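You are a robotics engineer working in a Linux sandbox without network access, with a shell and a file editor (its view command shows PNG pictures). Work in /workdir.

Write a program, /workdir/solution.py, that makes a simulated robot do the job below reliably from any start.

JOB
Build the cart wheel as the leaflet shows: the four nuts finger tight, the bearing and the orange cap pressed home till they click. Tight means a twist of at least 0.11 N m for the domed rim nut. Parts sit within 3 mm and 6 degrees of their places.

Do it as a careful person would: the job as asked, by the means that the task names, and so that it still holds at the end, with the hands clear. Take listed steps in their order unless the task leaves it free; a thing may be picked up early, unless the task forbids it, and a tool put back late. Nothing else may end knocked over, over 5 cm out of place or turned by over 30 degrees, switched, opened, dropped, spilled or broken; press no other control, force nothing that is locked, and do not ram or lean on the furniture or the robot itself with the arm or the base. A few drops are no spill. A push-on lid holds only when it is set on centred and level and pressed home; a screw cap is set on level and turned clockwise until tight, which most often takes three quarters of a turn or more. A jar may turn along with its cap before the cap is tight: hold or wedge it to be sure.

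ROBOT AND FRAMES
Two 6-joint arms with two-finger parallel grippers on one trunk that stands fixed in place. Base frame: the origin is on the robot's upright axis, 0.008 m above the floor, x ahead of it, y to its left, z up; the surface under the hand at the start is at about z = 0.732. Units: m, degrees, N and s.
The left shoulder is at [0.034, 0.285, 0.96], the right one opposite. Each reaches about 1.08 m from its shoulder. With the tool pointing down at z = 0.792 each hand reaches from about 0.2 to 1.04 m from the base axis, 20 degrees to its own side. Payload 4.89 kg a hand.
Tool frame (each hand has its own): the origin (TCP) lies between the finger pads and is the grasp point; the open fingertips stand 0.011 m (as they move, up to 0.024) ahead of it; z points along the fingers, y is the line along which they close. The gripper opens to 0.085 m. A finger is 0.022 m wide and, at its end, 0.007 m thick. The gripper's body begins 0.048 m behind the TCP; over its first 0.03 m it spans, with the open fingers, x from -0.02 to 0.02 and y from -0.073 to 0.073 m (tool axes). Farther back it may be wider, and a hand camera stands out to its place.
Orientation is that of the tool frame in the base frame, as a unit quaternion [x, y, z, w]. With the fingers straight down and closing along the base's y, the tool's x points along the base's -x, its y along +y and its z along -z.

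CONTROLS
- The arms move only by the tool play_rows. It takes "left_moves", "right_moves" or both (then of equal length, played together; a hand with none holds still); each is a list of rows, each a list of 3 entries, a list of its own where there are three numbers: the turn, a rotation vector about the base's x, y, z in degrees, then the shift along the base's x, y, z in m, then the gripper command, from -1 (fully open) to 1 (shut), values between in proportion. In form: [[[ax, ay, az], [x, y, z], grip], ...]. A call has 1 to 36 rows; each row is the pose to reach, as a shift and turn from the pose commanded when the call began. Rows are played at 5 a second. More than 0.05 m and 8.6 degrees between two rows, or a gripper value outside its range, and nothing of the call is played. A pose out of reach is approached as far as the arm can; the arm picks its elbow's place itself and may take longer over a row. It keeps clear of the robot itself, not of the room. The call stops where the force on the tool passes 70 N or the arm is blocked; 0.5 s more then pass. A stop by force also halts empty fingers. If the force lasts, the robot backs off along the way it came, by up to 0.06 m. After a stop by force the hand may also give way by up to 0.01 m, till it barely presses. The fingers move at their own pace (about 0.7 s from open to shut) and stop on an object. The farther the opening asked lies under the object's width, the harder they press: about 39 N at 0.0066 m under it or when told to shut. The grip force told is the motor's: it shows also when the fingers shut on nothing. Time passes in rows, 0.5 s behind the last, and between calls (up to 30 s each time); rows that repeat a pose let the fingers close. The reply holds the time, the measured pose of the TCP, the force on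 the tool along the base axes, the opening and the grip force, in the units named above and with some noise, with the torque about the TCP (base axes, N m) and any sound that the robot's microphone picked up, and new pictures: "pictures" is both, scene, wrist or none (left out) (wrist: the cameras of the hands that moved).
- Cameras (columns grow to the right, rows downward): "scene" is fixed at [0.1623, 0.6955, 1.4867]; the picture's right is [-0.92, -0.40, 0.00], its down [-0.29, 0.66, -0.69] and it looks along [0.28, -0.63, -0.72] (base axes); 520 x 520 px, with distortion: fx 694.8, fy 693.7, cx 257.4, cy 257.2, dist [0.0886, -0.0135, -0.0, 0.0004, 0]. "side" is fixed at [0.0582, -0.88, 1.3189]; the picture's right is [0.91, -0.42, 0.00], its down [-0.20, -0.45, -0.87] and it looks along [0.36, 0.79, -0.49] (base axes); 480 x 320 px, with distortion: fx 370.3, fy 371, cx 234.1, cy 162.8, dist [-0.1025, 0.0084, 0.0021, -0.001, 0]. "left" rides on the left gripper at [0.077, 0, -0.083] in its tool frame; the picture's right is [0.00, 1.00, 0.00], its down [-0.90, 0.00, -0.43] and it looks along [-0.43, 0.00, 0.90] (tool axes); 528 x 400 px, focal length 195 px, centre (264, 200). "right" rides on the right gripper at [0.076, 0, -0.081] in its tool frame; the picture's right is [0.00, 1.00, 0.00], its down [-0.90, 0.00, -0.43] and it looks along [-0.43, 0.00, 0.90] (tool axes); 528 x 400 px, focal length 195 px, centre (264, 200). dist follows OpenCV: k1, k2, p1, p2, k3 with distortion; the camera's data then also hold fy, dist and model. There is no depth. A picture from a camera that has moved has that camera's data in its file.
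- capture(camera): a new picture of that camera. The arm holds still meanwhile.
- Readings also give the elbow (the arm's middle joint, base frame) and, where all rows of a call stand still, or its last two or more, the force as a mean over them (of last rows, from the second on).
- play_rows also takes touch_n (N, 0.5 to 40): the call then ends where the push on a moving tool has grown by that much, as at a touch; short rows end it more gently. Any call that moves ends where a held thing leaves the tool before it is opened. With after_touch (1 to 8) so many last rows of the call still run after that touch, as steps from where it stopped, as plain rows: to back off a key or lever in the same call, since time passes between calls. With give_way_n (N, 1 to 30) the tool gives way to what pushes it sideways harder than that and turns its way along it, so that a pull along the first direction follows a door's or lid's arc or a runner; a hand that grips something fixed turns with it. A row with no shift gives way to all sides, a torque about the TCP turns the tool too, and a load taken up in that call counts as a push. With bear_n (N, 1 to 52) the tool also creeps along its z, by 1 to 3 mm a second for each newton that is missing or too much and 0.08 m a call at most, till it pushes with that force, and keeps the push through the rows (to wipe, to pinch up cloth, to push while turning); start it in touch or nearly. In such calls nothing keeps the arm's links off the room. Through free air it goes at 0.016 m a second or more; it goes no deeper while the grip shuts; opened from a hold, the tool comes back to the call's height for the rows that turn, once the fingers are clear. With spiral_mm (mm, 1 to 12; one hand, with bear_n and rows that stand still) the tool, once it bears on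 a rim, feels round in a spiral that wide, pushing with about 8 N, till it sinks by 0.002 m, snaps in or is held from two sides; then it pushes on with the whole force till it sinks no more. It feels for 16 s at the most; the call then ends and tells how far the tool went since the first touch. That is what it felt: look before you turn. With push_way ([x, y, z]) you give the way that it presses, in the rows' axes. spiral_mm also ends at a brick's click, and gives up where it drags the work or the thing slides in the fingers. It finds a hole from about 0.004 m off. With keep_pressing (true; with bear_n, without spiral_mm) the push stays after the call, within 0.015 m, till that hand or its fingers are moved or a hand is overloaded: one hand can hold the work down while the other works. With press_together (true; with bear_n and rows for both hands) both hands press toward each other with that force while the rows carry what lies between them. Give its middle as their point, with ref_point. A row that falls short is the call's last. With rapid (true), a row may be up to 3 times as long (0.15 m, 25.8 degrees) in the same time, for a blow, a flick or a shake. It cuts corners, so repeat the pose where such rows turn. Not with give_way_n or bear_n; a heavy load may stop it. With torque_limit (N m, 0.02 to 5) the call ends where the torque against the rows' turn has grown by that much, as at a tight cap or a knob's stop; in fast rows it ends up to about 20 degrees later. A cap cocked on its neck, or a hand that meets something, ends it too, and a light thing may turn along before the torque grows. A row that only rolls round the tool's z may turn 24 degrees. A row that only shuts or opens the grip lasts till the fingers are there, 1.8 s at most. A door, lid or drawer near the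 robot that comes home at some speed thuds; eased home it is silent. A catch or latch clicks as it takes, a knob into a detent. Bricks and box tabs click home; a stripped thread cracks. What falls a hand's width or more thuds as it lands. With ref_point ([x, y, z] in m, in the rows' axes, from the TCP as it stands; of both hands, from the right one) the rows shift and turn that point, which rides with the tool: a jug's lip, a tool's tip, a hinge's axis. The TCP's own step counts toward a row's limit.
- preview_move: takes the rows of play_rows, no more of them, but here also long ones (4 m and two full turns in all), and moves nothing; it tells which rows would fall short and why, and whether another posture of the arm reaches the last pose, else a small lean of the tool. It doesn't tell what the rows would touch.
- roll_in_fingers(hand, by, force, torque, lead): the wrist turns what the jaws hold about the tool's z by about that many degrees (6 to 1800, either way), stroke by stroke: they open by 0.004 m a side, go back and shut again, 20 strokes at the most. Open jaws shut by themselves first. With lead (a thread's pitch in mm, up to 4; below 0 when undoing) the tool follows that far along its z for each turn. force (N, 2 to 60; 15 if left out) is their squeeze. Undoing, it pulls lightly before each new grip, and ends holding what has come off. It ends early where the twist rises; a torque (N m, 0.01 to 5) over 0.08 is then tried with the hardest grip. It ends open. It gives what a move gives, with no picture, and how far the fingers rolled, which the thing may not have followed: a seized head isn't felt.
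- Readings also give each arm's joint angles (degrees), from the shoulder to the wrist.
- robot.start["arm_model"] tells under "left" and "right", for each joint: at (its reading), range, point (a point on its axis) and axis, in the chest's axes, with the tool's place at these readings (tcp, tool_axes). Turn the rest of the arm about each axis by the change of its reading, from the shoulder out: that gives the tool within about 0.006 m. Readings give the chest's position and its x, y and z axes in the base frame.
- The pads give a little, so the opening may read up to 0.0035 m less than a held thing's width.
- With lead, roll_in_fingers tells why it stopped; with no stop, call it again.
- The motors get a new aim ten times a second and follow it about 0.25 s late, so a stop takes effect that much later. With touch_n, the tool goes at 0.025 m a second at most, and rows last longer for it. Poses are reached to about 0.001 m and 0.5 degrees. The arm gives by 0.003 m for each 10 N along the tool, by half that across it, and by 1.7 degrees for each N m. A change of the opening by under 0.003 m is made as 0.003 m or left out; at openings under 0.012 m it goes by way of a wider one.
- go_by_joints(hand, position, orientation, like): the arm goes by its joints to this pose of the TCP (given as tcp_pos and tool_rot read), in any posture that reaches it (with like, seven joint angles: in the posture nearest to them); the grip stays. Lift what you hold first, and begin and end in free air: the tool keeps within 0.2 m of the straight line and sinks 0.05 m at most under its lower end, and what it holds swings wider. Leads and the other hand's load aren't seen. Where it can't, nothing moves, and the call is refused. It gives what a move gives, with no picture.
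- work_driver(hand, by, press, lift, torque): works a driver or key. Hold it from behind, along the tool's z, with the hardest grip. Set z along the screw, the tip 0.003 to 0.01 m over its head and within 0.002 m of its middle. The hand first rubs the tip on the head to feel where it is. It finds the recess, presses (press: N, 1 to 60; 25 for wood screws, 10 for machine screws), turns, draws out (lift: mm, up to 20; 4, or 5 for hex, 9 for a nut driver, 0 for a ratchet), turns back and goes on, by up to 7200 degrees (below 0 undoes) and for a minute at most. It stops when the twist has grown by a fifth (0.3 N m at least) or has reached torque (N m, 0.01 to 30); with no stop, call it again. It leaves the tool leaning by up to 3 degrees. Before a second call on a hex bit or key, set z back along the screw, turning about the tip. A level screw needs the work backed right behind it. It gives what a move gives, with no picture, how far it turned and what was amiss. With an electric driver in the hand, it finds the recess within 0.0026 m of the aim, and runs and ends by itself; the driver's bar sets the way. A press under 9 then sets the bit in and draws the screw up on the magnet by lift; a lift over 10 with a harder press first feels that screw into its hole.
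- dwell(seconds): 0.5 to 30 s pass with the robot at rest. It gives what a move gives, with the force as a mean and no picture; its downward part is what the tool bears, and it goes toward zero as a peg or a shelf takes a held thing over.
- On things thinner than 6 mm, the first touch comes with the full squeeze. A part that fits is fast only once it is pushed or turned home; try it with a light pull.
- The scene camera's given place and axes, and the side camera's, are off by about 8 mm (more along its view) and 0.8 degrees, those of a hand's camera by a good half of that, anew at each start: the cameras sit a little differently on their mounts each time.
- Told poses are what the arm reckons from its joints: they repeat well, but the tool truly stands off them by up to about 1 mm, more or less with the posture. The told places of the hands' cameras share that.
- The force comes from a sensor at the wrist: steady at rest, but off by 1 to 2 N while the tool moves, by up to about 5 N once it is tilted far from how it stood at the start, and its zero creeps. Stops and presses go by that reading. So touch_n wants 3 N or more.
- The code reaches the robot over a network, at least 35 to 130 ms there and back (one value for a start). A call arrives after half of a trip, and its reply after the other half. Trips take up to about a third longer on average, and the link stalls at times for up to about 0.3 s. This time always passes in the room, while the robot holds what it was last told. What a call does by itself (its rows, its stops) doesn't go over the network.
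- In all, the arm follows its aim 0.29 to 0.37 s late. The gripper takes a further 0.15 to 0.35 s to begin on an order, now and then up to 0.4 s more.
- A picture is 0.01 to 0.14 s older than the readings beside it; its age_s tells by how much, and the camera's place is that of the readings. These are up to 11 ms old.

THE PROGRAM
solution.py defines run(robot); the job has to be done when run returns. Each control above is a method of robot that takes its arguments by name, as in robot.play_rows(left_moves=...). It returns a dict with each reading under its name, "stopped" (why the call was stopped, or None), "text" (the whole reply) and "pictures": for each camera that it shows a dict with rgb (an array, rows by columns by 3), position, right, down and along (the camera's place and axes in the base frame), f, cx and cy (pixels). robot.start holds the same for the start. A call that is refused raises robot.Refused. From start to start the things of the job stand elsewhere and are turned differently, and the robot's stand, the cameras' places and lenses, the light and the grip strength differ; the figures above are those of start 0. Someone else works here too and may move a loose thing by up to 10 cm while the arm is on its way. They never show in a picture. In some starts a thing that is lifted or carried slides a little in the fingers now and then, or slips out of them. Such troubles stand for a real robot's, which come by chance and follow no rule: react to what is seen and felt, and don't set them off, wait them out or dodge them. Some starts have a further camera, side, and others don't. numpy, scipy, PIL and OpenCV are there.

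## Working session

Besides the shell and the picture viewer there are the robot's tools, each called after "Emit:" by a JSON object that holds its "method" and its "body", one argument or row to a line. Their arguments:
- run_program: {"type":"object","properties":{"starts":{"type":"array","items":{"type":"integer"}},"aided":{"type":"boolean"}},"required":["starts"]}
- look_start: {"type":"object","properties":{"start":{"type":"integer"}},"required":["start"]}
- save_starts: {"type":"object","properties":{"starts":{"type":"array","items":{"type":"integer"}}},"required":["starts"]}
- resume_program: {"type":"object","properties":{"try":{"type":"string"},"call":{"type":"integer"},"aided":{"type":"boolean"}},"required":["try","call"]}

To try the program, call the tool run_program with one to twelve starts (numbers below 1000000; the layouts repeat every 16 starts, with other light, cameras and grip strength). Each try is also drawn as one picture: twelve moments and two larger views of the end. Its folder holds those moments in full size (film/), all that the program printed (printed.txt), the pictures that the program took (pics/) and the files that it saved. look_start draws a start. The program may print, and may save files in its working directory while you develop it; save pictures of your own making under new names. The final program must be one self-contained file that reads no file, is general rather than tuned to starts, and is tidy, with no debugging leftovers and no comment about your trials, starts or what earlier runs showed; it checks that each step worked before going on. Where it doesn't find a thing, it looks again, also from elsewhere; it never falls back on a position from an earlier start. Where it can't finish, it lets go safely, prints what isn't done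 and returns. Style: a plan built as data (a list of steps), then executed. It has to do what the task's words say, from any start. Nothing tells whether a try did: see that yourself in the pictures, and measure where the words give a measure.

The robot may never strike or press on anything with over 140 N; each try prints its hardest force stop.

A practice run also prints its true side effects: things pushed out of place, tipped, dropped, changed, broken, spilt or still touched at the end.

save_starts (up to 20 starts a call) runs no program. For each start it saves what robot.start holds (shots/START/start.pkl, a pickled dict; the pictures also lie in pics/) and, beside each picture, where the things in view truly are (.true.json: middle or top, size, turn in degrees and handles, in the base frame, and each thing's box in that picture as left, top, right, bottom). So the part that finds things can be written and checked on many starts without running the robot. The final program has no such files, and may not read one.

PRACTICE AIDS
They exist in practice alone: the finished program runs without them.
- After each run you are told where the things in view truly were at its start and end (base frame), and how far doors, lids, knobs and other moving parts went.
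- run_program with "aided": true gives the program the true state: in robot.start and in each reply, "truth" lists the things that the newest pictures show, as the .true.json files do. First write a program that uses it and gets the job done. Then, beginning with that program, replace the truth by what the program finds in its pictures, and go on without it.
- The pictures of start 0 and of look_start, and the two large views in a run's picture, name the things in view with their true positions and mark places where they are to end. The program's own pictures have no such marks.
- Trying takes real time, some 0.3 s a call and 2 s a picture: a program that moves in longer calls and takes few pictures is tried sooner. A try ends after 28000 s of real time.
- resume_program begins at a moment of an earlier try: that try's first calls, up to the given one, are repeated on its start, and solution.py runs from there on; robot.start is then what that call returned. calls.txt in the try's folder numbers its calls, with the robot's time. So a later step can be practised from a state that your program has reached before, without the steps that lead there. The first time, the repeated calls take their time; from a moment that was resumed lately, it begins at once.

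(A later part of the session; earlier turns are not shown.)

```bash
cd /workdir && cat src/d_arm.py src/e_bench.py
```

```text
class Trouble(Exception):
    """Something did not work out; the step may be tried again."""


FULL_OPENING, GIVE = 0.085, 0.00045
CAMERA = np.array([0.076, 0.0, -0.082])


def fingertip(opening):
    """How far the fingertips stand ahead of the TCP."""
    return np.sqrt(0.0575 ** 2 - (opening / 2 - 0.0055) ** 2) - 0.033


def hand_points(opening, shut_to=None):
    """Points on the outside of the hand (tool frame), with the room its fingers sweep as they shut."""
    half, inner = opening / 2, (shut_to or opening) / 2
    end = fingertip(2 * inner)
    patches = [(-0.011, 0.011, inner, half + 0.007, end), (-0.011, 0.011, half, half + 0.011, end - 0.018),
               (-0.014, 0.014, half, half + 0.018, end - 0.035), (-0.02, 0.02, half, half + 0.031, end - 0.052),
               (-0.02, 0.02, 0, 0.063 + 0.12 * opening, -0.05), (-0.04, 0.1, 0, 0.036, -0.074),
               (-0.054, -0.04, 0, 0.025, -0.088), (-0.06, 0.06, 0.06, 0.06, -0.2)]
    return np.array([(x, side * y, z) for x0, x1, y0, y1, z in patches for side in (-1, 1)
                     for x in np.linspace(x0, x1, int((x1 - x0) / 0.015) + 2)
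                     for y in np.linspace(y0, y1, int((y1 - y0) / 0.015) + 2)])


class Arm:
    """One arm, moved through poses that are given in the base frame as (place, axes)."""

    def __init__(self, robot, side):
        self.robot, self.side = robot, side
        self.base = np.array(robot.start["arm_model"][side]["point"][0])
        self.mount, self.wood, self.load = np.zeros(6), None, None
        self.read(robot.start)
        self.aim, self.opening = (self.place, self.axes), min(self.width, FULL_OPENING)

    def read(self, reply):
        self.reply = reply
        self.place, self.force, self.torque = (
            np.array(reply[f"{self.side}_{name}"]) for name in ("tcp_pos", "wrist_force", "wrist_torque"))
        self.width = reply[f"{self.side}_grip_width"]
        self.axes = Rotation.from_quat(reply[f"{self.side}_tool_rot"]).as_matrix()

    def facing(self, place, axes=DOWN):
        """Heading of the arm's plane with the tool at this pose."""
        wrist = place - 0.242 * axes[:, 2]
        offset = np.degrees(np.arcsin(min(1, 0.134 / apart(wrist, self.base))))
        return angle_of(wrist - self.base) + np.sign(self.base[1]) * offset

    def lean_and_roll(self, place, axes):
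        """The tool's lean from straight down, and its roll from the middle of the wrist's range."""
        lean = swing(-Z, axes[:, 2])
        return lean, wrap(angle_of(-rotation(-lean) @ axes[:, 0]) - self.facing(place, axes))

    def roll(self):
        return self.lean_and_roll(*self.aim)[1]

    def line(self, start, end, step, turn):
        """Poses from start to end that keep the wrist's roll inside its range."""
        (lean0, roll0), (lean1, roll1) = self.lean_and_roll(*start), self.lean_and_roll(*end)
        yaw0, yaw1 = roll0 + self.facing(*start), roll1 + self.facing(*end)
        count = int(max(np.linalg.norm(end[0] - start[0]) / step,
                        (np.linalg.norm(lean1 - lean0) + abs(yaw1 - yaw0)) / turn)) + 1
        return [(start[0] + k * (end[0] - start[0]),
                 rotation(lean0 + k * (lean1 - lean0)) @ rotation((yaw0 + k * (yaw1 - yaw0)) * Z) @ DOWN)
                for k in np.arange(1, count + 1) / count]

    def rows(self, poses):
        grip = float(np.clip(1 - 2 * self.opening / FULL_OPENING, -1, 1))
        rows, last = [], np.zeros(3)
        for place, axes in poses:
            turn = rotvec(axes @ self.aim[1].T)
            last = min(turn, turn - 360 * unit(turn), key=lambda turn: np.linalg.norm(turn - last))
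            rows.append([last.tolist(), (place - self.aim[0]).tolist(), grip])
        return {f"{self.side}_moves": rows}

    def reaches(self, poses):
        way = [pose for start, end in zip([self.aim] + poses, poses) for pose in self.line(start, end, 0.06, 12)]
        way = way[::-(len(way) // 36 + 1)][::-1]
        try:
            return "every row is in reach" in self.robot.preview_move(**self.rows(way))["text"]
        except self.robot.Refused:
            return False

    def call(self, control, **arguments):
        try:
            self.read(control(**arguments))
        except self.robot.Refused as refusal:
            raise Trouble(f"a move was refused: {refusal}")

    def play(self, poses, **options):
        """Go through the poses; tells whether the touch or twist that was asked for stopped the hand."""
        while poses:
            batch, poses = poses[:36], poses[36:]
            self.call(self.robot.play_rows, **self.rows(batch), **options)
            stopped = self.reply["stopped"]
            pushed_to = self.place if stopped else self.place - GIVE * self.force[2] * Z, self.axes
            short = "out of reach" in self.reply["text"] or np.linalg.norm(pushed_to[0] - batch[-1][0]) > 0.012
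            self.aim = pushed_to if stopped or short or "bear_n" in options else batch[-1]
            if self.load and not self.holds(self.load):
                raise Trouble(f"the {self.load.part.kind.name} slipped out of the fingers")
            if stopped and "left the tool" in stopped:
                poses = self.resumed(batch) + poses
            elif stopped and options.keys() & {"touch_n", "torque_limit", "bear_n"}:
                return True
            elif stopped or short and "bear_n" not in options:
                raise Trouble(stopped or f"the {self.side} hand fell short of its aim")
        return False

    def resumed(self, poses):
        """The rest of a move that was cut short because the fingers came off something they had touched."""
        lengths = [np.linalg.norm(place - self.place) + np.linalg.norm(axes - self.axes) / 10 for place, axes in poses]
        rest = poses[int(np.argmin(lengths)):]
        return self.line(self.aim, rest[0], 0.02, 8) + rest[1:]

    def glide(self, poses, **options):
        """Go through free air and come to rest; the next move makes up for what is then amiss."""
        self.play(poses + poses[-1:] * 2, rapid=True, **options)
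        self.aim = self.place, self.axes

    def move(self, place, axes=None, step=0.02, turn=8, **options):
        return self.play(self.line(self.aim, (place, self.aim[1] if axes is None else axes), step, turn), **options)

    def rise(self, by, step=0.02):
        self.move(self.aim[0] + by * Z, step=step)

    def lower(self, place, axes, beyond=0.004, force=4):
        """Go down to place, and slowly a little beyond, until the tool touches; tells whether it did."""
        near, poses = self.aim, []
        if near[0][2] > place[2] + 0.003:
            near = place + 0.002 * Z, axes
            poses = self.line(self.aim, near, 0.004, 4)
        return self.play(poses + self.line(near, (place - beyond * Z, axes), 0.0015, 4), touch_n=force)

    def feel_round(self, millimetres):
        self.play([self.aim] * 4, bear_n=6, spiral_mm=millimetres)

    def grip(self, opening):
        self.opening = opening
        self.play([self.aim])

    def holds(self, grasp):
        least, most = grasp.part.kind.widths
        return least < self.width < most and self.opening < least

    def let_go(self, opening):
        self.load = None
        self.grip(opening)

    def twist(self, degrees, **options):
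        """Turn the hand clockwise, following a thread down, or back at the same height."""
        count = int(abs(degrees) / 24) + 1
        feed = THREAD_PITCH * max(0, degrees) / 360 * Z
        return self.play([(self.aim[0] - k * feed, rotation(-k * degrees * Z) @ self.aim[1])
                          for k in np.arange(1, count + 1) / count], rapid=True, **options)

    def unscrew(self):
        self.call(self.robot.roll_in_fingers, hand=self.side, by=-1800, force=40, torque=1, lead=-1000 * THREAD_PITCH)
        self.aim = self.place, self.axes

    def shot(self):
        """The hand camera's picture from the last move."""
        return Shot(self.reply["pictures"][self.side], self.mount, self.wood)


class Bench:
    """What is known of the board, the wheel on it and the loose parts around it."""

    def __init__(self, centre):
        self.centre, self.stud_turn = centre, 45.0
        self.board, self.board_axes = centre, np.eye(3)
        self.loose, self.pegs, self.fitted = [], [], []

    def on_board(self, x, y, z=0.0):
        return self.board + self.board_axes @ [x, y, z]

    def in_board(self, points):
        return (points - self.board) @ self.board_axes

    def stud(self, index):
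        return self.centre + STUD_CIRCLE * heading(self.stud_turn + 90 * index)

    def levels(self, point, within):
        """Heights of the surfaces that reach to within this distance of a point, the highest first."""
        beyond_board = (abs(self.in_board(point)[:2]) - BOARD_HALF).max()
        beyond_wheel = apart(point, self.centre) - (TYRE.radius if TYRE in self.fitted else DRUM_RADIUS)
        heights = ((PLATE_TOP - 0.001, beyond_wheel < within), (0, beyond_board < within and beyond_wheel > -within),
                   (-BOARD_THICKNESS, beyond_board > -within))
        return [self.board[2] + height for height, there in heights if there]

    def on_peg(self, part):
        return part.kind is WASHER and abs(part.foot[2] - self.board[2] - PEG_SEAT) < 0.003

    def in_tyres_way(self, part):
        """Whether the tyre would cover a small part or wall it in."""
        reach = TYRE.radius + (0.018 if part.kind is WASHER else 0.04)
        return part.kind not in OUTLINES and apart(part.foot, self.centre) < reach

    def may_hold(self, part):
        """Whether a loose part can be at this place: not on the leaflet, in a bigger part or on its seat."""
        x, y, z = self.in_board(part.foot)
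        on_leaflet = x > 0.2 and abs(y) < 0.35 and part.kind in (CAP, BEARING)
        hidden = any(apart(part.foot, big.foot) < big.kind.radius + 0.003 for big in self.loose if big.kind is PLATE)
        seats = [(self.centre, 0.03)] + [(self.stud(k), 0.006) for k in range(4)]
        in_wheel = z < 0.03 and apart(part.foot, self.centre) < PLATE.radius
        return x > -0.3 and not (on_leaflet or hidden or in_wheel or any(apart(part.foot, p) < r for p, r in seats))

    def stances(self, kind, near):
        """How a big part may rest about here, as (lean, feet): flat, or with one side up on the wheel."""
        feet = grid(at_height(near, self.board[2]), (0.2, 0.2, 0), 0.004)
        yield np.zeros(3), feet
        feet = feet[apart(feet, self.centre) < TYRE.radius + PLATE.radius]
        for bearing, lean, level in itertools.product(range(0, 360, 30), (0, 10, 20, 30), (0, DRUM_TOP)):
            sector = feet[abs(wrap(angle_of((feet - self.centre).T) - bearing)) < 18]
            if len(sector) and (lean or level):
                yield lean * heading(bearing + 90), sector + (level + kind.radius * np.sin(np.radians(lean))) * Z

    def obstacles(self, but=None):
        """Rounded blocks in the board's frame: x, y, half length, half width, rounding, top."""
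        blocks = [(0, 0, 2, 2, 0, -BOARD_THICKNESS - 0.001), (0, 0, *BOARD_HALF, 0, -0.001)]
        blocks += [(0.6, 0, 0.41 - 0.015 * k, 0.35, 0, 0.04 * (k + 1)) for k in range(7)]
        posts = [(self.centre, PLATE.radius, 0.004), (self.centre, 0.025, HUB_TOP + 0.006),
                 (self.centre, TYRE.radius if TYRE in self.fitted else DRUM_RADIUS, DRUM_TOP - 0.001)]
        posts += [(self.stud(k), 0.008, 0.078) for k in range(4)] + [(peg, 0.007, 0.017) for peg in self.pegs]
        posts = [post for post in posts if but is None or apart(post[0], but.foot) > 0.004]
        for part in self.loose:
            if part is not but:
                points = part.points() - part.foot
                posts.append((part.foot, apart(points, 0).max(), points[:, 2].max()))
        for foot, radius, height in posts:
            x, y, z = self.in_board(foot)
            blocks.append((x, y, 0, 0, radius, z + height))
        return np.array(blocks)

    def gaps(self, points, blocks):
        """For each point and block: how far the point is beside it, and how far under its top."""
        local = self.in_board(points)[:, None]
        beside = np.linalg.norm(np.maximum(abs(local[..., :2] - blocks[:, :2]) - blocks[:, 2:4], 0), axis=2)
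        return beside - blocks[:, 4], blocks[:, 5] - local[..., 2]

    def room(self, points, blocks):
        """The least level gap between the points and whatever stands higher than they."""
        beside, under = self.gaps(points, blocks)
        return beside[under > 0].min(initial=1.0)

    def safe_height(self, body, place, axes, blocks):
        """The lowest height of the TCP at which the body keeps well clear of all."""
        beside, under = self.gaps(place + body @ axes.T, blocks)
        return place[2] + under[beside < 0.025].max() + 0.014
```

```bash
cd /workdir && sed -n 1,370p src/f_job.py
```

```text
@dataclass
class Grasp:
    """A pose of the hand on a part. A rough one serves only to bring the part to a better place."""
    part: Part
    place: np.ndarray
    axes: np.ndarray
    width: float
    opening: float
    tips: float
    rough: bool

    def carried(self):
        """The part's points in the tool frame."""
        return (self.part.points() - self.place) @ self.axes

    def pose_for(self, foot, turn):
        """The hand's pose that has the part's foot at this place, the part turned by this matrix."""
        return foot + turn @ (self.place - self.part.foot), turn @ self.axes

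    def levelled(self, spin):
        return rotation(spin * Z) @ rotation(swing(self.part.axes[:, 2], Z))


FINGERS_DOWN = np.diag([1.0, -1.0, -1.0])
HIGH, CRUISE = 1.08, 0.052
STANDING_TILT, TIGHT = 66, 0.2


class Job:
    def __init__(self, robot):
        self.left, self.right = Arm(robot, "left"), Arm(robot, "right")
        self.bench, self.overview, self.left_offset = None, [], None
        self.phases, self.chance, self.setbacks = itertools.count(60, 45), np.random.default_rng(0), 0

    # Getting about

    def body(self, arm):
        points = hand_points(arm.width if arm.load else arm.opening)
        return np.vstack([points, arm.load.carried()]) if arm.load else points

    def lifted(self, arm, place, axes, cruise=CRUISE):
        """The pose, raised till the hand and its load are clear of everything."""
        body, bench = self.body(arm), self.bench
        lowest = max(bench.safe_height(body, place, axes, bench.obstacles()), bench.board[2] + cruise - (body @ axes[2]).min())
        return at_height(place, max(place[2], lowest)), axes

    def travel(self, arm, place, axes, via=(), **options):
        """Up, over whatever lies between, and down to the pose."""
        step, turn = (0.035, 14) if arm.load else (0.05, 22)
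        stations = [arm.aim, *via, (place, axes)]
        way = [arm.aim] + [pose for start, end in zip(stations, stations[1:]) for pose in arm.line(start, end, step, turn)]
        heights = np.array([self.lifted(arm, *pose, cruise=0.025 if arm.load else CRUISE)[0][2] for pose in way])
        for i, j in itertools.combinations(range(len(way)), 2):
            heights[i:j + 1] = np.maximum(heights[i:j + 1], np.linspace(heights[i], heights[j], j - i + 1))
        way = [(at_height(p, z), a) for (p, a), z in zip(way, heights)]
        poses = arm.line(arm.aim, way[0], step, turn) + way[:1] if heights[0] > arm.aim[0][2] + 0.004 else []
        for start, end in zip(way, way[1:]):
            poses += arm.line(start, end, 1.5 * step, 25)
        if heights[-1] > place[2] + 1e-4:
            poses += way[-1:] + arm.line(way[-1], (place, axes), 0.025, turn)
        arm.glide(poses, **options)

    def settle_at(self, arm, place, axes, via=()):
        self.travel(arm, place, axes, via)
        arm.glide([(place, axes)])

    def withdraw(self, arm):
        """Take the hand up and to its own side."""
        arm.rise(max(0.01, HIGH - arm.aim[0][2]) if self.bench is None else 0.03, step=0.04)
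        pose = np.array([0.5, 1.15 * arm.base[1], HIGH]), DOWN
        if self.bench is None:
            arm.glide(arm.line(arm.aim, pose, 0.05, 22))
        else:
            self.travel(arm, *pose)

    def cheapest(self, arm, options, purpose):
        """Of (cost, poses, choice), the cheapest choice whose poses the arm reaches; after a setback, others get a turn."""
        failed = []
        for _, poses, choice in sorted(options, key=lambda option: option[0] + 15 * self.setbacks * self.chance.random()):
            wrist = poses[-1][0] - 0.242 * poses[-1][1][:, 2]
            alike = sum(np.linalg.norm(wrist - other) < 0.02 for other in failed)
            if alike < 2 and all(abs(arm.lean_and_roll(*pose)[1]) < 170 for pose in poses):
                if arm.reaches([(at_height(arm.aim[0], max(arm.aim[0][2], poses[0][0][2])), arm.aim[1]), *poses]):
                    return choice
                failed.append(wrist)
        raise Trouble(f"the {arm.side} hand finds no way to {purpose}")

    # Looking

    def view_poses(self, arm, point, height, spread):
        """Poses with the camera over a point: one straight above it, or three in a ring."""
        options, roll_now, facing = [], arm.roll(), arm.facing(point)
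        ring = height * (Z - 0.09 * X) + spread * heading(next(self.phases) + np.array([0, 120, 240]))
        for roll, pitch in itertools.product(range(-135, 136, 45), (0, 18, -18)):
            turn = rotation(pitch * heading(facing + 90)) @ rotation((facing + roll) * Z)
            axes, eyes = turn @ DOWN, point + ring @ turn.T
            wanted = [eye - axes @ CAMERA for eye in eyes[:3 if spread else 1]]
            poses = [self.lifted(arm, place, axes) for place in wanted]
            raised = max(pose[0][2] - place[2] for pose, place in zip(poses, wanted))
            options.append((raised * 4000 + abs(pitch) * 20 + abs(roll - roll_now) + abs(roll) / 2, poses, poses))
        return self.cheapest(arm, options, "look there")

    def views(self, arm, point, height=0.14, spread=0.032):
        shots = []
        for pose in self.view_poses(arm, point, height, spread):
            self.travel(arm, *pose, pictures="wrist")
            shots.append(arm.shot())
        return shots

    def inspect(self, point, half=0.045):
        """Look closely at a place, and note the small parts that rest there."""
        bench, arm = self.bench, self.right
        shots = self.views(arm, at_height(point, bench.levels(point, 0.01)[0]))
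        found = []
        for level, look in itertools.product(bench.levels(point, half), LOOKS):
            for guess in spot(shots, look, at_height(point, level + 0.004), half):
                part = refine(shots, look, guess)
                rests = any(-0.005 < part.foot[2] - z < 0.015 for z in bench.levels(part.foot, 0.025))
                if part.score > look.enough and rests and bench.may_hold(part):
                    found.append(self.grounded(part))
        before = [part for part in bench.loose if part.kind not in OUTLINES and abs(part.foot - point)[:2].max() < half - 0.008]
        found = distinct(found)
        for part, old in itertools.product(found, bench.loose):
            if part.kind is old.kind and apart(part.foot, old.foot) < 0.012:
                before.append(old)
                if part.kind in (WASHER, NUT) and not (part.lying or old.lying):
                    part.axes, part.under = old.axes, old.under
        bench.loose = [part for part in bench.loose if part not in before] + found
        for part in filter(bench.on_peg, found):
            bench.pegs = [peg for peg in bench.pegs if apart(peg, part.foot) > 0.009] + [part.foot - PEG_SEAT * Z]
        return found

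    def grounded(self, part):
        """The part set flat on the surface under it, unless it plainly leans."""
        levels = self.bench.levels(part.foot, 0.008)
        if part.kind is WASHER:
            levels.append(self.bench.board[2] + PEG_SEAT)
        level = min(levels, key=lambda z: abs(z - part.foot[2]))
        if part.lean() > 9:
            return part
        return replace(part, foot=at_height(part.foot, level), axes=rotation(angle_of(part.axes[:, 0]) * Z))

    def survey(self, spots):
        """Look down on these places of the board's frame, and note what seems to lie there."""
        bench, arm, found, shots = self.bench, self.right, [], []
        for x, y in spots:
            try:
                shot, = self.views(arm, bench.on_board(x, y), 0.22, 0)
            except Trouble:
                continue
            shots.append(shot)
            below = bench.on_board(x, y, -BOARD_THICKNESS / 2)
            for look in LOOKS:
                for part in spot([shot], look, below, 0.15):
                    pixel = shot.pixel(part.foot + look.height * Z)
                    level = bench.levels(part.foot, 1e-6)[0] + PEG_SEAT / 2 * (look.kind is WASHER)
                    part.foot = shot.on_level(pixel, level + look.height) - look.height * Z
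                    if part.score > 0.9 * look.enough and shot.shows(pixel, 12) and bench.may_hold(part):
                        found.append(part)
        known = [part for part in bench.loose if part.kind not in OUTLINES]
        bench.loose += [part for part in distinct(found) if all(apart(part.foot, old.foot) > 0.02 for old in known)]
        return shots

    def find(self, kind, near):
        """A loose part of this kind as it rests now; the search widens till one is found."""
        bench = self.bench
        for spots in (None, [bench.in_board(near)[:2]], *SWEEPS):
            if spots:
                self.survey(spots)
            guesses = [part for part in bench.loose if part.kind is kind]
            for guess in sorted(guesses, key=lambda part: apart(part.foot, near) - bench.on_peg(part)):
                found = [part for part in self.inspect(guess.foot) if part.kind is kind]
                if found:
                    return min(found, key=lambda part: apart(part.foot, guess.foot))
                self.survey([bench.in_board(guess.foot)[:2]])
        raise Trouble(f"no {kind.name} is to be seen")

    def find_big(self, arm, kind):
        """The tyre or the plate as it rests now."""
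        bench = self.bench
        old = next(part for part in bench.loose if part.kind is kind)
        guess = old.foot
        for rise in (0, 0, 0.08, 0, 0.12, 0):
            shots = self.views(arm, at_height(guess, bench.board[2]), 2.5 * kind.radius + rise, 0.03)
            part = fit_round(shots, kind, bench.stances(kind, guess))
            if part.score > 0.55 and apart(part.foot, guess) < 0.025 and not rise:
                if kind is PLATE:
                    part.axes = part.axes @ rotation(best_turn(shots, lambda turn, _: hole_outline(part, turn)) * Z)
                part = self.grounded(part) if part.lean() < 2.5 else part
                bench.loose[bench.loose.index(old)] = part
                return part
            guess = part.foot if part.score > 0.35 else guess
        raise Trouble(f"the {kind.name} is not to be seen")

    def calibrate(self, arm):
        """Where the rim stands for this arm, and how its camera truly sits."""
        shots, centre = [], self.bench.centre
        for roll, lean, ahead in ((-120, 0 * X, 0.03), (0, 25 * X, 0), (0, -20 * Y, 0), (120, 0 * X, 0.03)):
            options = []
            for away in (0, 12, 24):
                turn = rotation((arm.facing(centre) + roll) * Z)
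                axes = rotation(away * heading(arm.facing(centre) - 90)) @ turn @ rotation(lean) @ DOWN
                place, _ = self.lifted(arm, centre + ahead * turn[:, 0], axes)
                options.append((away, [(place + 0.012 * Z, axes)], (place + 0.012 * Z, axes)))
            self.travel(arm, *self.cheapest(arm, options, "look at the rim"), pictures="wrist")
            shots.append(arm.shot())
        centre, arm.mount = fit_mount(shots, centre)
        return centre, shots

    def measure_wheel(self):
        """Look at the wheel again, as it has some play on the board."""
        bench = self.bench
        shots = self.views(self.right, bench.centre + PLATE_TOP * Z, 0.17, 0.04)
        edge = rings((PLATE.radius, PLATE_TOP), count=90) if PLATE in bench.fitted else DRUM_OUTLINE
        centre, score = best_place(shots, edge, grid(bench.centre, (0.02, 0.02, 0), 0.001), 1.5)
        if score < 0.25:
            raise Trouble("the wheel is not where it was")
        bench.centre = at_height(fit_outline(shots, lambda x, _: placed(edge, x, np.eye(3)), centre), bench.centre[2])
        turn = best_turn(shots, lambda turn, shot: stud_outline(bench.centre, turn, shot))
        bench.stud_turn += wrap(turn - bench.stud_turn, 90)
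        return shots

    # Handling

    def grasps(self, part):
        """The ways to grip a part, each with its cost."""
        kind, on_peg = part.kind, self.bench.on_peg(part)
        tips = 0.0005 if part.lying else -0.003 if part.under else -0.005 if on_peg else kind.tips
        stacked = on_peg and (part.under or self.bench.in_tyres_way(part))
        frame = part.axes @ rotation(WASHER_FLAT * (kind is WASHER and not stacked) * Z)
        for turn, lean in itertools.product(range(0, 360, 15), (0, 6, -6, 12, -12, 20, -20)):
            width, shift, rough, cost = 2 * kind.radius, np.zeros(3), part.lean() > 9, abs(lean) * 4
            if part.lying:
                along, across = abs(heading(turn))[1::-1]
                width = kind.height * along + 2.2 * kind.radius * across
                rough = turn != 0 or lean not in ((0, 6) if kind is NUT else (6, 12))
                cost = cost + 3 * abs(wrap(turn, 90)) if rough else 12 - lean
                shift[0] = 0 if rough else kind.height / 2 - min(0.011, 0.26 * kind.height)
            elif kind is TYRE:
                width, shift[1] = TYRE.radius - TYRE_BORE, (TYRE.radius + TYRE_BORE) / 2
            elif kind is PLATE:
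                width = 2 * COLLAR_RADIUS
            elif kind is WASHER and not on_peg:
                # Only the pads' corners get low enough on a washer that lies flat.
                if turn % 45 or abs(lean) < 12:
                    continue
                rough, shift[0] = True, -np.sign(lean) * 0.0107
            else:
                rough = rough or lean != 0 or turn % {WASHER: 45, NUT: 60}.get(kind, 15) != 0
            opening = kind.opening + part.lying * (width - 2 * kind.radius)
            axes = frame @ rotation(turn * Z) @ rotation(lean * Y) @ FINGERS_DOWN
            shift[2] = tips + 0.011 * abs(np.sin(np.radians(lean)))
            for aside in (0, -0.005, 0.005) if rough and kind is not WASHER else (0,):
                place = part.foot + frame @ rotation(turn * Z) @ (shift + aside * X) - fingertip(width) * axes[:, 2]
                yield (cost + 400 * rough + 4000 * abs(aside) + 1000 * abs(axes[2, 1]),
                       Grasp(part, place, axes, width, opening, tips, rough))

    def choose_grasp(self, arm, part):
        options, blocks, roll_now = [], self.bench.obstacles(but=part), arm.roll()
        for cost, grasp in self.grasps(part):
            room = self.bench.room(grasp.place + hand_points(grasp.opening, grasp.width) @ grasp.axes.T, blocks)
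            if room > 0.001:
                roll = arm.lean_and_roll(grasp.place, grasp.axes)[1]
                cost += 1e4 * max(0, 0.008 - room) + 0.05 * abs(roll - roll_now) + 0.05 * abs(roll)
                options.append((cost, [(grasp.place + 0.06 * Z, grasp.axes), (grasp.place, grasp.axes)], grasp))
        return self.cheapest(arm, options, f"grip the {part.kind.name}")

    def close_on(self, arm, part):
        """Bring the fingers round a part and shut them; low grips take their height from a touch of the ground."""
        grasp = self.choose_grasp(arm, part)
        low = abs(grasp.tips) < 0.0025
        hover = part.points()[:, 2].max() - part.foot[2] - grasp.tips + 0.014
        arm.opening = grasp.opening
        self.settle_at(arm, grasp.place + hover * Z, grasp.axes)
        if arm.lower(grasp.place - low * grasp.tips * Z, grasp.axes, 0.004 * low):
            if arm.place[2] > grasp.place[2] + 0.002:
                arm.rise(hover)
                raise Trouble(f"the fingers met something on their way to the {part.kind.name}")
            arm.rise(grasp.tips if low else 0.001)
        arm.grip(part.kind.shut)
        return grasp

    def take(self, arm, part):
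        """Grip a part and lift it; tells whether the fingers got it."""
        grasp = self.close_on(arm, part)
        if arm.holds(grasp):
            arm.load = grasp
            self.bench.loose.remove(part)
            self.bench.loose += [part.under] if part.under else []
            arm.rise(0.009, step=0.0015 if part.kind is TYRE else 0.004)
        else:
            arm.grip(grasp.opening)
            arm.rise(0.02)
            part.axes = rotation(9 * (part.kind is WASHER) * Z) @ part.axes
        return arm.load is grasp

    def put_down(self, arm, turns, lying):
        """Set the held part on a free place of the board, turned by one of the given matrices."""
        bench, grasp = self.bench, arm.load
        kind, blocks, options = grasp.part.kind, bench.obstacles(), []
        release = min(FULL_OPENING, arm.width + 0.011)
        hand = hand_points(release, arm.width)
        size = max(kind.radius, kind.height / 2)
        places = [bench.on_board(x, y) for x, y, _ in grid(0, (*(BOARD_HALF - size - 0.02), 0), 0.03)]

        def drawback(place):
            crowded = max(0, 0.05 + size - bench.room(place[None], blocks))
            near_wheel = max(0, 0.17 + size - apart(place, bench.centre))
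            near_base = max(0, 0.42 - apart(place, arm.base))
            return 3000 * crowded + 1e4 * near_wheel + 500 * near_base + 200 * apart(place, arm.place)

        for place in sorted(places, key=drawback)[:16]:
            for cost, turn in turns(place):
                tcp, axes = grasp.pose_for(np.zeros(3), turn)
                load = tcp + grasp.carried() @ axes.T
                lowest = min(load[:, 2].min(), (tcp + hand @ axes.T)[:, 2].min())
                tcp += place - at_height(load.mean(0), lowest)
                room = bench.room(tcp + hand @ axes.T, blocks)
                if room > 0.003:
                    cost += drawback(place) + 3000 * max(0, 0.02 - room) + 0.1 * np.linalg.norm(rotvec(turn))
                    level = rotation(-arm.lean_and_roll(tcp, axes)[0]) @ axes
                    poses = [(tcp + 0.04 * Z, level), (tcp + 0.04 * Z, axes), (tcp, axes)]
                    options.append((cost, poses, (place, turn, poses)))
        place, turn, (above, _, (tcp, axes)) = self.cheapest(arm, options, f"set the {kind.name} down")
        self.travel(arm, tcp + 0.012 * Z, axes, [above])
        arm.lower(tcp, axes, 0.008, force=3)
        resting = turn @ grasp.part.axes if lying == grasp.part.lying else rotation(
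            (angle_of(axes[:, 1]) + 90 + 30 * (arm.width > NUT_CORNERS)) * Z)
        arm.let_go(release)
        bench.loose.append(Part(kind, place, resting, lying))
        arm.rise(0.02)
        return place

    def hang_up(self, arm):
        """Put the held washer on an outer peg, its corners over the flats of one that hangs there already."""
        bench, grasp, choices = self.bench, arm.load, []
        for peg in bench.pegs:
            under = next((part for part in bench.loose if apart(peg, part.foot) < 0.025), None)
            washer = Part(WASHER, peg + PEG_SEAT * Z, np.eye(3), under=under)
            if not bench.in_tyres_way(washer) and (under is None or bench.on_peg(under) and not under.under):
                choices.append(washer)
        if not choices:
            return None
        washer = min(choices, key=lambda washer: apart(washer.foot, arm.place) + bool(washer.under))
        spins = np.arange(-180, 180, 45.0)
        if washer.under:
            spins += wrap(angle_of(washer.under.axes[:, 0]) + WASHER_FLAT - angle_of(grasp.part.axes[:, 0]), 45)
        hand, blocks = hand_points(WASHER.opening + 0.003, arm.width), bench.obstacles(but=washer.under or washer)
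        place, axes = self.offer(arm, washer.foot + 0.004 * Z, spins,
                                 lambda place, axes: -1e4 * min(0.008, bench.room(place + hand @ axes.T, blocks)))
        arm.lower(place, axes, 0.001, force=3)
        arm.let_go(WASHER.opening)
        washer.axes = axes @ grasp.axes.T @ grasp.part.axes
        bench.loose = [part for part in bench.loose if part is not washer.under] + [washer]
        arm.rise(0.02)
        return washer.foot

    def park(self, arm):
        """Lay the held part aside where the fingers can get round it."""
        grasp = arm.load

        def turns(place):
            for turn in map(grasp.levelled, range(-180, 180, 30)):
                awkward = abs(wrap(angle_of(-turn @ grasp.part.axes[:, 0]) - arm.facing(place))) > 125
                yield 200 * (grasp.part.lying and awkward), turn

        place = self.hang_up(arm) if grasp.part.kind is WASHER else None
        return self.put_down(arm, turns, grasp.part.lying) if place is None else place
```

```bash
cd /workdir && sed -n 371,730p src/f_job.py
```

```text
    def stand_up(self, arm):
        """Tip the hand over, so that the part which lay along its x is set on its foot."""
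        grasp = arm.load

        def turns(place):
            return [(abs(aside - 90) / 2, rotation((arm.facing(place) + aside) * Z) @ rotation(-STANDING_TILT * Y)
                     @ FINGERS_DOWN @ grasp.axes.T) for aside in range(30, 151, 20)]
        return self.put_down(arm, turns, False)

    def fetch(self, kind):
        """Take up a part of this kind upright and from above, after laying or standing it in the open if need be."""
        arm, near = self.left if kind is TYRE else self.right, self.right.place
        for _ in range(10):
            part = self.find_big(arm, kind) if kind in OUTLINES else self.find(kind, near)
            if not self.take(arm, part):
                near = part.foot
            elif arm.load.rough:
                near = self.park(arm)
            elif part.lying:
                near = self.stand_up(arm)
            else:
                return arm.load
        raise Trouble(f"the {kind.name} does not come upright into the hand")

    def offer(self, arm, foot, spins=range(-180, 180, 15), cost=lambda place, axes: 0):
        """Bring the held part level over its seat, its foot a little above this place."""
        grasp, options = arm.load, []
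        for spin in spins:
            pose = grasp.pose_for(foot, grasp.levelled(spin))
            options.append((cost(*pose) + 0.1 * abs(spin), [(pose[0] + 0.03 * Z, pose[1]), pose], pose))
        place, axes = self.cheapest(arm, options, f"bring the {grasp.part.kind.name} to its seat")
        self.settle_at(arm, place + 0.008 * Z, axes, self.round_hub(arm, place))
        return place, axes

    def across_radius(self, place, axes):
        """Zero where the fingers close along the wheel's round."""
        return 100 * abs(axes[:, 1] @ unit((place - self.bench.centre) * [1, 1, 0]))

    def off_gap(self, axes):
        """By how many degrees the fingers' line is off a gap between the studs."""
        return abs(wrap(angle_of(axes[:, 1]) - self.bench.stud_turn - 45, 90))

    def round_hub(self, arm, place):
        """A station that keeps a small part from passing over the open hub."""
        along = unit((place - arm.place) * [1, 1, 0])
        aside = np.cross(Z, along)
        to_hub = self.bench.centre - place
        if arm.load.part.kind not in (WASHER, NUT) or to_hub @ along > 0 or abs(to_hub @ aside) > 0.04:
            return []
        return [(at_height(self.bench.centre - np.copysign(0.065, to_hub @ aside) * aside, place[2]), arm.aim[1])]

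    def insert(self, arm, place, axes, depth, enough, spiral=3, tries=2):
        """Lower the held part by up to depth below place, feeling for the way in; tells how far it went."""
        if not arm.lower(place, axes, 0.004, force=3):
            arm.lower(place - depth * Z, axes, 0.003, force=3)
        for _ in range(tries):
            if place[2] - arm.place[2] < enough:
                arm.feel_round(spiral)
        return place[2] - arm.place[2]

    def feel_height(self, arm, point, force=4, hover=0.015):
        """The height at which the shut fingers touch, coming down on a point."""
        arm.opening = 0
        place = point + fingertip(0) * Z
        turns = [rotation((self.bench.stud_turn + 45 + 90 * k) * Z) @ DOWN for k in range(4)]
        axes = min(turns, key=lambda axes: abs(arm.lean_and_roll(place, axes)[1]))
        self.settle_at(arm, place + hover * Z, axes)
        arm.lower(place, axes, 0.008, force)
        return arm.place[2] - fingertip(0)

    def press_home(self, kind, top):
        """Press on the part in the hub till it clicks, and check that it is down."""
        arm, point = self.right, self.bench.centre + top * Z
        self.feel_height(arm, point + 0.003 * Z)
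        for force in (20, 35, 50):
            arm.play([arm.aim] * 8, bear_n=force)
            clicked = any(word in arm.reply["text"] for word in ("snap", "click"))
            if clicked:
                break
        height = arm.place[2] - fingertip(0)
        arm.move(arm.place + 0.02 * Z, step=0.008)
        if height > point[2] + (0.002 if clicked else 0.0004):
            raise Trouble(f"the {kind.name} did not click home")

    # Steps

    def find_rim(self):
        """Find the rim from high up, then close by, and feel its height."""
        arm = self.right
        self.withdraw(self.left)
        arm.opening, self.bench, self.overview = FULL_OPENING, None, []
        arm.rise(max(0.01, HIGH - arm.aim[0][2]), step=0.04)
        for x, y in ((0.52, -0.22), (0.72, -0.22), (0.69, 0.0), (0.52, 0.02)):
            arm.glide(arm.line(arm.aim, (np.array([x, y, HIGH - 0.02]), DOWN), 0.05, 22), pictures="wrist")
            self.overview.append(arm.shot())
        space = grid(np.array([0.6, 0, 0.752]), (0.28, 0.26, 0.025), (0.005, 0.005, 0.008))
        self.bench = Bench(best_place(self.overview, RIM_OUTLINE, space, 2)[0])
        centre, shots = self.calibrate(arm)
        bench = self.bench = Bench(centre)
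        bench.stud_turn = best_turn(shots, lambda turn, shot: stud_outline(centre, turn, shot))
        bench.board_axes = rotation((bench.stud_turn - 45) * Z)
        between = centre + STUD_CIRCLE * heading(bench.stud_turn - 135) + DRUM_TOP * Z
        centre[2] = self.feel_height(arm, between) - DRUM_TOP
        arm.rise(0.03)

    def find_plate(self):
        """Take the wood's colour and spot the plate in the first pictures."""
        bench, arm = self.bench, self.right
        for shot in self.overview:
            shot.remount(arm.mount)
        wood = []
        for shot in self.overview:
            pixels = shot.pixel(bench.centre + rings((0.12, 0), (0.15, 0))[0])
            wood += list(shot.sample(shot.rgb, pixels[None])[0, shot.shows(pixels)])
        arm.wood = np.median(wood, 0)
        places = grid(bench.centre, (0.28, 0.5, 0), 0.004)
        foot, _ = best_place(self.overview, OUTLINES[PLATE], places[apart(places, bench.centre) > 0.15], 2)
        bench.loose = [Part(PLATE, foot, np.eye(3))]

    def find_tyre(self):
        bench, arm, shots = self.bench, self.left, []
        for x in (-0.06, 0.08):
            place = bench.on_board(x, 0.36)
            self.travel(arm, np.array([max(0.45, place[0]), max(0.36, place[1]), HIGH]), DOWN, pictures="wrist")
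            shots.append(arm.shot())
        places = grid(bench.on_board(0, 0.3), (0.28, 0.28, 0), 0.005)
        foot, _ = best_place(shots, OUTLINES[TYRE], places[apart(places, bench.centre) > 0.19], 2.5)
        bench.loose.append(Part(TYRE, foot, np.eye(3)))

    def find_small_parts(self):
        bench = self.bench
        shots = self.survey(SWEEPS[0])
        turns = angle_of(bench.board_axes[:, 0]) + np.arange(-1.2, 1.25, 0.1)
        bench.board_axes = rotation(max(turns, key=lambda turn: agreement(shots, lambda _: board_outline(bench.board, turn))) * Z)
        washers = [part for part in bench.loose if part.kind is WASHER]
        for washer in washers:
            washer.foot[2], washer.axes = bench.board[2] + PEG_SEAT, bench.board_axes
        bench.pegs = [at_height(washer.foot, bench.board[2]) for washer in washers]

    def clear_tyre_seat(self):
        bench, arm = self.bench, self.right
        for washer in [part for part in bench.loose if bench.on_peg(part) and not bench.in_tyres_way(part)]:
            self.inspect(washer.foot)
        for _ in range(20):
            guess = next(filter(bench.in_tyres_way, bench.loose), None)
            if guess is None:
                return
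            found = list(filter(bench.in_tyres_way, self.inspect(guess.foot)))
            if not found:
                self.survey([bench.in_board(guess.foot)[:2]])
            elif self.take(arm, min(found, key=lambda part: apart(part.foot, guess.foot))):
                self.park(arm)
        raise Trouble("parts are still in the tyre's way")

    def fit_tyre(self):
        bench, arm = self.bench, self.left
        self.withdraw(self.right)
        if self.left_offset is None:
            self.left_offset = self.calibrate(arm)[0] - bench.centre
        centre = bench.centre + self.left_offset
        if TYRE not in bench.fitted:
            self.fetch(TYRE)
            arm.rise(0.03, step=0.006)
            pose = self.offer(arm, centre + DRUM_TOP * Z, cost=lambda place, axes: 300 * apart(place, arm.base) + self.off_gap(axes))
            depth = TYRE.tips - 0.003
            if self.insert(arm, *pose, depth - 0.003, 0.008, spiral=6) < 0.008:
                raise Trouble("the tyre does not go over the rim")
            arm.let_go(0.062)
            bench.fitted.append(TYRE)
            arm.rise(0.04)
        tops = [self.feel_height(arm, centre + 0.1 * heading(arm.facing(centre) + turn) + DRUM_TOP * Z, 12, 0.05)
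                for turn in (-95, 95)]
        self.withdraw(arm)
        if max(tops) > centre[2] + DRUM_TOP + 0.003:
            raise Trouble("the tyre is not down on the rim")

    def fit_plate(self):
        bench, arm = self.bench, self.right
        self.measure_wheel()
        grasp = self.fetch(PLATE)
        spin = wrap(bench.stud_turn - angle_of(grasp.levelled(0) @ grasp.part.axes[:, 0]), 90)
        pose = self.offer(arm, bench.centre + HUB_TOP * Z, spin + np.array([-180, -90, 0, 90]))
        depth = HUB_TOP - DRUM_TOP
        if self.insert(arm, *pose, depth, depth - 0.006) < depth - 0.006:
            raise Trouble("the face plate does not go over the studs")
        arm.let_go(PLATE.opening)
        bench.fitted.append(PLATE)
        arm.rise(0.04)

    def fit_washer(self, stud):
        bench, arm = self.bench, self.right
        self.fetch(WASHER)
        pose = self.offer(arm, bench.stud(stud) + STUD_TOP * Z, cost=self.across_radius)
        depth = pose[0][2] - fingertip(0.021) - bench.centre[2] - PLATE_TOP
        if self.insert(arm, *pose, depth, depth - 0.003) < depth - 0.003:
            raise Trouble("the washer does not go over the stud")
        arm.let_go(0.032)
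        arm.rise(0.03)
        seat = bench.stud(stud) + PLATE_TOP * Z
        edge = rings((WASHER.radius, WASHER.height))
        if best_place(self.views(arm, seat), edge, grid(seat, (0.002, 0.002, 0), 0.0005), 1)[1] < 0.4:
            bench.loose.append(Part(WASHER, seat, np.eye(3)))
            raise Trouble("the washer is not on its stud")

    def fit_nut(self, stud):
        arm, point = self.right, self.bench.stud(stud)
        nut = self.nut_on(point) if self.setbacks else None
        self.screw_down(arm, self.close_on(arm, nut) if nut else self.start_nut(point))
        nut = self.nut_on(point)
        if nut and nut.foot[2] > point[2] + PLATE_TOP + WASHER.height + 0.002:
            grasp = self.close_on(arm, nut)
            arm.unscrew()
            arm.load = grasp if arm.width < 0.016 else None
            raise Trouble("the nut jammed on its way down")
        if not nut:
            raise Trouble("the nut is not on its stud")

    def nut_on(self, stud):
        """The nut on a stud as a touch finds it, if there is one."""
        top = self.feel_height(self.right, stud + (STUD_TOP + 0.007) * Z, hover=0.02)
        return Part(NUT, at_height(stud, top - NUT.height), np.eye(3)) if top > stud[2] + STUD_TOP + 0.003 else None

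    def start_nut(self, stud):
        arm = self.right
        grasp = self.fetch(NUT)
        pose = self.offer(arm, stud + STUD_TOP * Z, range(-180, 180, 5), lambda *pose: 10 * abs(arm.lean_and_roll(*pose)[1] - 155))
        if not 0.0008 < self.insert(arm, *pose, 0.007, 0.009, spiral=2, tries=1) < 0.009:
            raise Trouble("the nut does not find its stud")
        arm.load = None
        return grasp

    def screw_down(self, arm, grasp):
        """Turn the nut in long strokes, gripping anew across its flats, till it is tight."""
        lowest = self.bench.centre[2] + PLATE_TOP + WASHER.height + NUT.tips + fingertip(grasp.width)
        for _ in range(10):
            if not arm.holds(grasp):
                raise Trouble("the nut has left its stud")
            if arm.twist(max(3, arm.roll() + 145), torque_limit=0.1):
                while arm.torque[2] < TIGHT and arm.roll() > -165:
                    arm.twist(3)
            tight, on_corners = arm.torque[2] >= TIGHT, arm.width > NUT_CORNERS
            arm.grip(0.022)
            if tight:
                return arm.rise(0.03)
            if arm.aim[0][2] < lowest:
                arm.rise(lowest - arm.aim[0][2])
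            arm.twist(30 * on_corners - 60 * int((165 - arm.roll()) / 60))
            arm.grip(NUT.shut)
        raise Trouble("the nut does not come tight")

    def set_in_hub(self, kind, depth):
        bench, arm = self.bench, self.right
        if kind not in bench.fitted:
            self.fetch(kind)
            pose = self.offer(arm, bench.centre + HUB_TOP * Z, cost=lambda place, axes: self.off_gap(axes))
            if self.insert(arm, *pose, depth, depth - 0.003) < depth - 0.003:
                raise Trouble(f"the {kind.name} does not go into its seat")
            arm.let_go(kind.opening)
            bench.fitted.append(kind)
            arm.rise(0.025)

    def fit_tube(self):
        self.set_in_hub(TUBE, TUBE.tips)

    def fit_bearing(self):
        self.set_in_hub(BEARING, BEARING.tips)
        self.press_home(BEARING, 0.078)

    def fit_cap(self):
        self.set_in_hub(CAP, 0.004)
        self.press_home(CAP, 0.082)

    def hands_clear(self):
        self.withdraw(self.right)

    def recover(self):
        """After a step has failed: lay aside what is still held, and note where something has fallen."""
        for arm in (self.left, self.right):
            if arm.load and arm.holds(arm.load):
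                arm.rise(0.02, step=0.005)
                self.park(arm)
            elif arm.load:
                part, foot = arm.load.part, arm.place + arm.axes @ arm.load.carried().mean(0)
                self.bench.loose.append(replace(part, foot=at_height(foot, self.bench.levels(foot, 1e-6)[0]), under=None))
                arm.let_go(part.kind.opening)
                arm.rise(0.02)
            elif arm.opening <= WASHER.shut and arm.width > arm.opening + 0.001:
                arm.grip(arm.width + 0.008)

    def give_up(self):
        """Set down what is held where it is, and take the hands away."""
        for arm in (self.left, self.right):
            with contextlib.suppress(Trouble):
                if arm.load:
                    arm.move(at_height(arm.aim[0], self.bench.board[2]), step=0.004, touch_n=6)
            with contextlib.suppress(Trouble):
                arm.let_go(arm.width + 0.01)
                self.withdraw(arm)


SWEEPS = (
    [(0.05, 0.07), (-0.13, 0.07), (-0.13, -0.14), (0.04, -0.15), (0.09, -0.44), (-0.11, -0.48), (-0.12, -0.31)],
    [(x, y) for x, ys in ((-0.17, (0.2, 0, -0.2, -0.4, -0.6)), (0, (-0.58, -0.38, -0.2, 0, 0.2)),
                          (0.15, (0.15, -0.05, -0.25)), (0.2, (-0.42, -0.6))) for y in ys],
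    [(-0.17, 0.38), (0, 0.36), (0.13, 0.34), (0.1, 0.52), (-0.1, 0.54)],
)

PLAN = [
    ("find the rim", Job.find_rim),
    ("find the face plate", Job.find_plate),
    ("find the tyre", Job.find_tyre),
    ("find the small parts", Job.find_small_parts),
    ("make room for the tyre", Job.clear_tyre_seat),
    ("put the tyre on the rim", Job.fit_tyre),
    ("put on the face plate", Job.fit_plate),
    ("measure the studs", Job.measure_wheel),
    *[(f"put on washer {k + 1}", Job.fit_washer, k) for k in range(4)],
    ("measure the studs", Job.measure_wheel),
    *[(f"screw on nut {n + 1}", Job.fit_nut, k) for n, k in enumerate((0, 2, 1, 3))],
    ("measure the hub", Job.measure_wheel),
    ("put in the spacer tube", Job.fit_tube),
    ("press in the bearing", Job.fit_bearing),
    ("press on the cap", Job.fit_cap),
    ("take the hands clear", Job.hands_clear),
]
TRIES = 8


def carry_out(job, action, *arguments):
    """Try a step till it works; tells whether it did."""
    for job.setbacks in range(TRIES):
        try:
            job.recover()
            action(job, *arguments)
            return True
        except Trouble as trouble:
            print(trouble)
    return False


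def run(robot):
    job = Job(robot)
    for index, (_, *step) in enumerate(PLAN):
        if not carry_out(job, *step):
            job.give_up()
            print("Not done:", "; ".join(name for name, *_ in PLAN[index:]))
            return
    print("The wheel is built.")
```

```bash
cd /workdir && cat dev/tail.py dev/build.sh dev/ed.py dev/lg.sh dev/sm.sh; ls; ls dev
```

```text
# ---------------------------------------------------------------- development logging
import sys, time, pickle, traceback
np.set_printoptions(precision=1, suppress=True, linewidth=220)
_LOG = open("log.txt", "w", buffering=1)
_S = dict(n=0, t=0, truth={}, job=None, pics={}, last=[])
def _say(*a): print(f"{_S['n']:4d} {_S['t']:6.1f}", *a, file=_LOG)
def _mm(p):
    j = _S["job"]
    return (j.bench.in_board(np.array(p)) if j and j.bench else np.array(p)) * 1e3
def _true(name, p):
    c = [t for t in _S["last"] if name.split()[-1] == t["name"].split()[-1]]
    return min(c, key=lambda t: np.linalg.norm(np.array(t["centre"]) - p), default=None)
def _part(p):
    t = _true(p.kind.name, p.foot)
    e = "" if t is None else f" err={(p.foot - at_height(t['centre'], t['foot_top_z'][0])) * 1e3} dyaw={wrap(angle_of(p.axes[:, 0]) - t['yaw']):.0f} tilt={t['tilt']}"
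    return f"<{p.kind.name.split()[-1]}{' lying' * p.lying} {_mm(p.foot).round()} lean={p.lean():.0f} s={p.score:.2f}{e}>"
class _Robot:
    def __init__(s, robot): s.r = robot; s.start = robot.start; s.Refused = robot.Refused
    def preview_move(s, **k):
        r = s.r.preview_move(**k); _S["n"] += 1
        if "every row" not in r["text"]: _say("      preview", r["text"][:130])
        return r
    def roll_in_fingers(s, **k):
        r = s.r.roll_in_fingers(**k); _S["n"] += 1; _say("  roll", _mm(r["right_tcp_pos"]), r["right_grip_width"], r["text"][:200].replace("\n", " ")); return r
    def play_rows(s, **k):
        side = "left" if "left_moves" in k else "right"
        r = s.r.play_rows(**k); _S["n"] += 1; _S["t"] = r["t"]; _S["last"] = r.get("truth") or _S["last"]
        f, names = sys._getframe(3), []
        while f and len(names) < 2:
            if not f.f_code.co_name.startswith(("_", "<")): names.append(f.f_code.co_name)
            f = f.f_back
        extra = [l.split("): ")[-1][:110 if "spiral_mm" in k else 40] for l in r["text"].split("\n") if not l.startswith(("left_", "right_", "chest", "t:")) and "joints allow" not in l and "so far" not in l and "pics/" not in l]
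        p = np.array(r[side + "_tcp_pos"]); arm = getattr(_S["job"], side); held = ""
        if arm.load and r.get("truth"):
            t = _true(arm.load.part.kind.name, p)
            if t:
                R = Rotation.from_quat(r[side + "_tool_rot"]).as_matrix()
                held = f"held{((np.array(t['centre']) - p) @ R - arm.load.carried().mean(0)) * 1e3} tilt={t['tilt']}"
        _say("    ", "<".join(names), side[0], len(k[side + "_moves"]), _mm(p), "F", np.array(r[side + "_wrist_force"]).round(), f"Tz={r[side + '_wrist_torque'][2]} w={r[side + '_grip_width'] * 1e3:.1f}/{r[side + '_grasp_force']:.0f}", held, *extra, "PIC" * bool(r["pictures"]))
        if r["pictures"]:
            pic = dict(r["pictures"][side]); pic["rgb"] = cv2.imencode(".png", pic["rgb"])[1]
            with open("shots.pkl", "ab") as f: pickle.dump((_S["n"], pic, arm.mount, arm.wood, r.get("truth"), _S["job"].bench and (_S["job"].bench.centre, _S["job"].bench.stud_turn)), f)
        return r
def _wrap(name, show):
    f = getattr(Job, name)
    def _g(self, *a, **k):
        r = f(self, *a, **k); _say("  " + name, show(self, r, *a)); return r
    setattr(Job, name, _g)
def _wheel(j, *a):
    t = _true("rim", j.bench.centre)
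    return f"{j.bench.centre * 1e3} {j.bench.stud_turn:.1f} " + (f"err {(j.bench.centre - t['centre'] + 0.038 * Z) * 1e3} {wrap(j.bench.stud_turn - t['yaw'] - 45, 90):.1f}" if t else "")
_wrap("inspect", lambda j, r, *a: " ".join(map(_part, r)))
_seen = []
def _new(j, r, *a):
    new = [p for p in j.bench.loose if p not in _seen]; _seen.extend(new)
    return " ".join(_part(p).split(" lean")[0] + f" {p.score:.2f}>" for p in new)
_wrap("survey", _new)
_wrap("find_big", lambda j, r, *a: _part(r))
_wrap("choose_grasp", lambda j, r, arm, p: f"rough={r.rough} lean={np.linalg.norm(arm.lean_and_roll(r.place, r.axes)[0]):.0f} roll={arm.lean_and_roll(r.place, r.axes)[1]:.0f} open={r.opening * 1e3:.0f}")
_wrap("take", lambda j, r, arm, p: f"{r} {arm.width * 1e3:.1f}")
_wrap("insert", lambda j, r, *a: f"{r * 1e3:.1f} of {a[3] * 1e3:.1f}")
_wrap("feel_height", lambda j, r, *a: f"{(r - j.bench.centre[2]) * 1e3:.1f}")
_wrap("calibrate", lambda j, r, arm: f"{r[0] * 1e3} {arm.mount * 1e3}")
_wrap("measure_wheel", _wheel)
_init = Job.__init__
def _newinit(self, robot): _init(self, robot); _S["job"] = self
Job.__init__ = _newinit
def carry_out(job, action, *arguments):
    name = action.__name__
    for job.setbacks in range(TRIES):
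        _say("STEP", name, *arguments)
        try:
            job.recover(); getattr(Job, name)(job, *arguments); return True
        except Trouble as trouble:
            _say("TROUBLE", name, trouble); _S.setdefault("tr", []).append(f"{_S['n']}:" + str(trouble).replace("the ", "")[:34] + ";")
    return False
_run = run
def run(robot):
    try: _run(_Robot(robot)); _say("END", f"cpu={time.process_time():.0f}"); print(*_S.get("tr", []))
    except Exception: _say("CRASH", traceback.format_exc()[-700:]); print("CRASH")
#!/bin/bash
cd /workdir; cat src/*.py > solution.py; [ "$1" = final ] || cat dev/tail.py >> solution.py; python3 -m py_compile solution.py && wc -l solution.py
import glob
def sub(old,new,count=1):
    hits=[f for f in sorted(glob.glob('/workdir/src/*.py'))+['/workdir/dev/tail.py'] if old in open(f).read()]
    assert len(hits)==1 and (open(hits[0]).read().count(old)==count), (hits,old[:80])
    s=open(hits[0]).read(); open(hits[0],'w').write(s.replace(old,new))
def redef(name,new):
    "replace a def (function or method) by name"
    import re
    hits=[]
    for f in sorted(glob.glob('/workdir/src/*.py')):
        s=open(f).read()
        for m in re.finditer(rf'^( *)def {name}\(.*?\n(?:\1 .*\n|\n(?=\n*\1 ))*',s,re.M): hits.append((f,s,m))
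    assert len(hits)==1,(name,len(hits))
    f,s,m=hits[0]; new=new.strip('\n')
    open(f,'w').write(s[:m.start()]+new+'\n'+s[m.end():] if new else s[:m.start()]+s[m.end():].lstrip('\n'))
#!/bin/bash
# lg.sh RUN START [from to] : summary, or the detail between two call numbers
f=$(ls -d /workdir/runs/*$1_start$2)/log.txt
if [ -z "$3" ]; then grep -v -E '^ *[0-9]+ +[0-9.]+ {5}' $f | cut -c1-${W:-330}; else awk -v a=$3 -v b=$4 '$1>=a && $1<=b' $f | tr -s ' ' | cut -c1-${W:-220}; fi
#!/bin/bash
# sm.sh RUN START FROM [TO]: compact summary from a call number on
f=$(ls -d /workdir/runs/*$1_start$2)/log.txt
grep -v -E '^ *[0-9]+ +[0-9.]+ {5}' $f | grep -v "STEP recover" | awk -v a=$3 -v b=${4:-99999} '$1>=a && $1<=b {$2=""; print}' | tr -s ' ' | cut -c1-${W:-170}
__pycache__
dev
pics
runs
shots
solution.py
src
start0
v
M.pkl
base.py
build.sh
collect.py
ds.py
e1.py
e2.py
e3.py
e4.py
ed.py
exp1.py
exp2.py
exp3.py
exp4.py
exp5.py
held.py
jumps.py
lay.py
lg.sh
lib.py
mont.py
nuts.py
res.py
sm.sh
src_v1
t1.py
t10.py
t11.py
t12.py
t13.py
t14.py
t15.py
t16.py
t17.py
t18.py
t19.py
t2.py
t3.py
t4.py
t5.py
t6.py
t7.py
t8.py
t9.py
tail.py
vis.py
```

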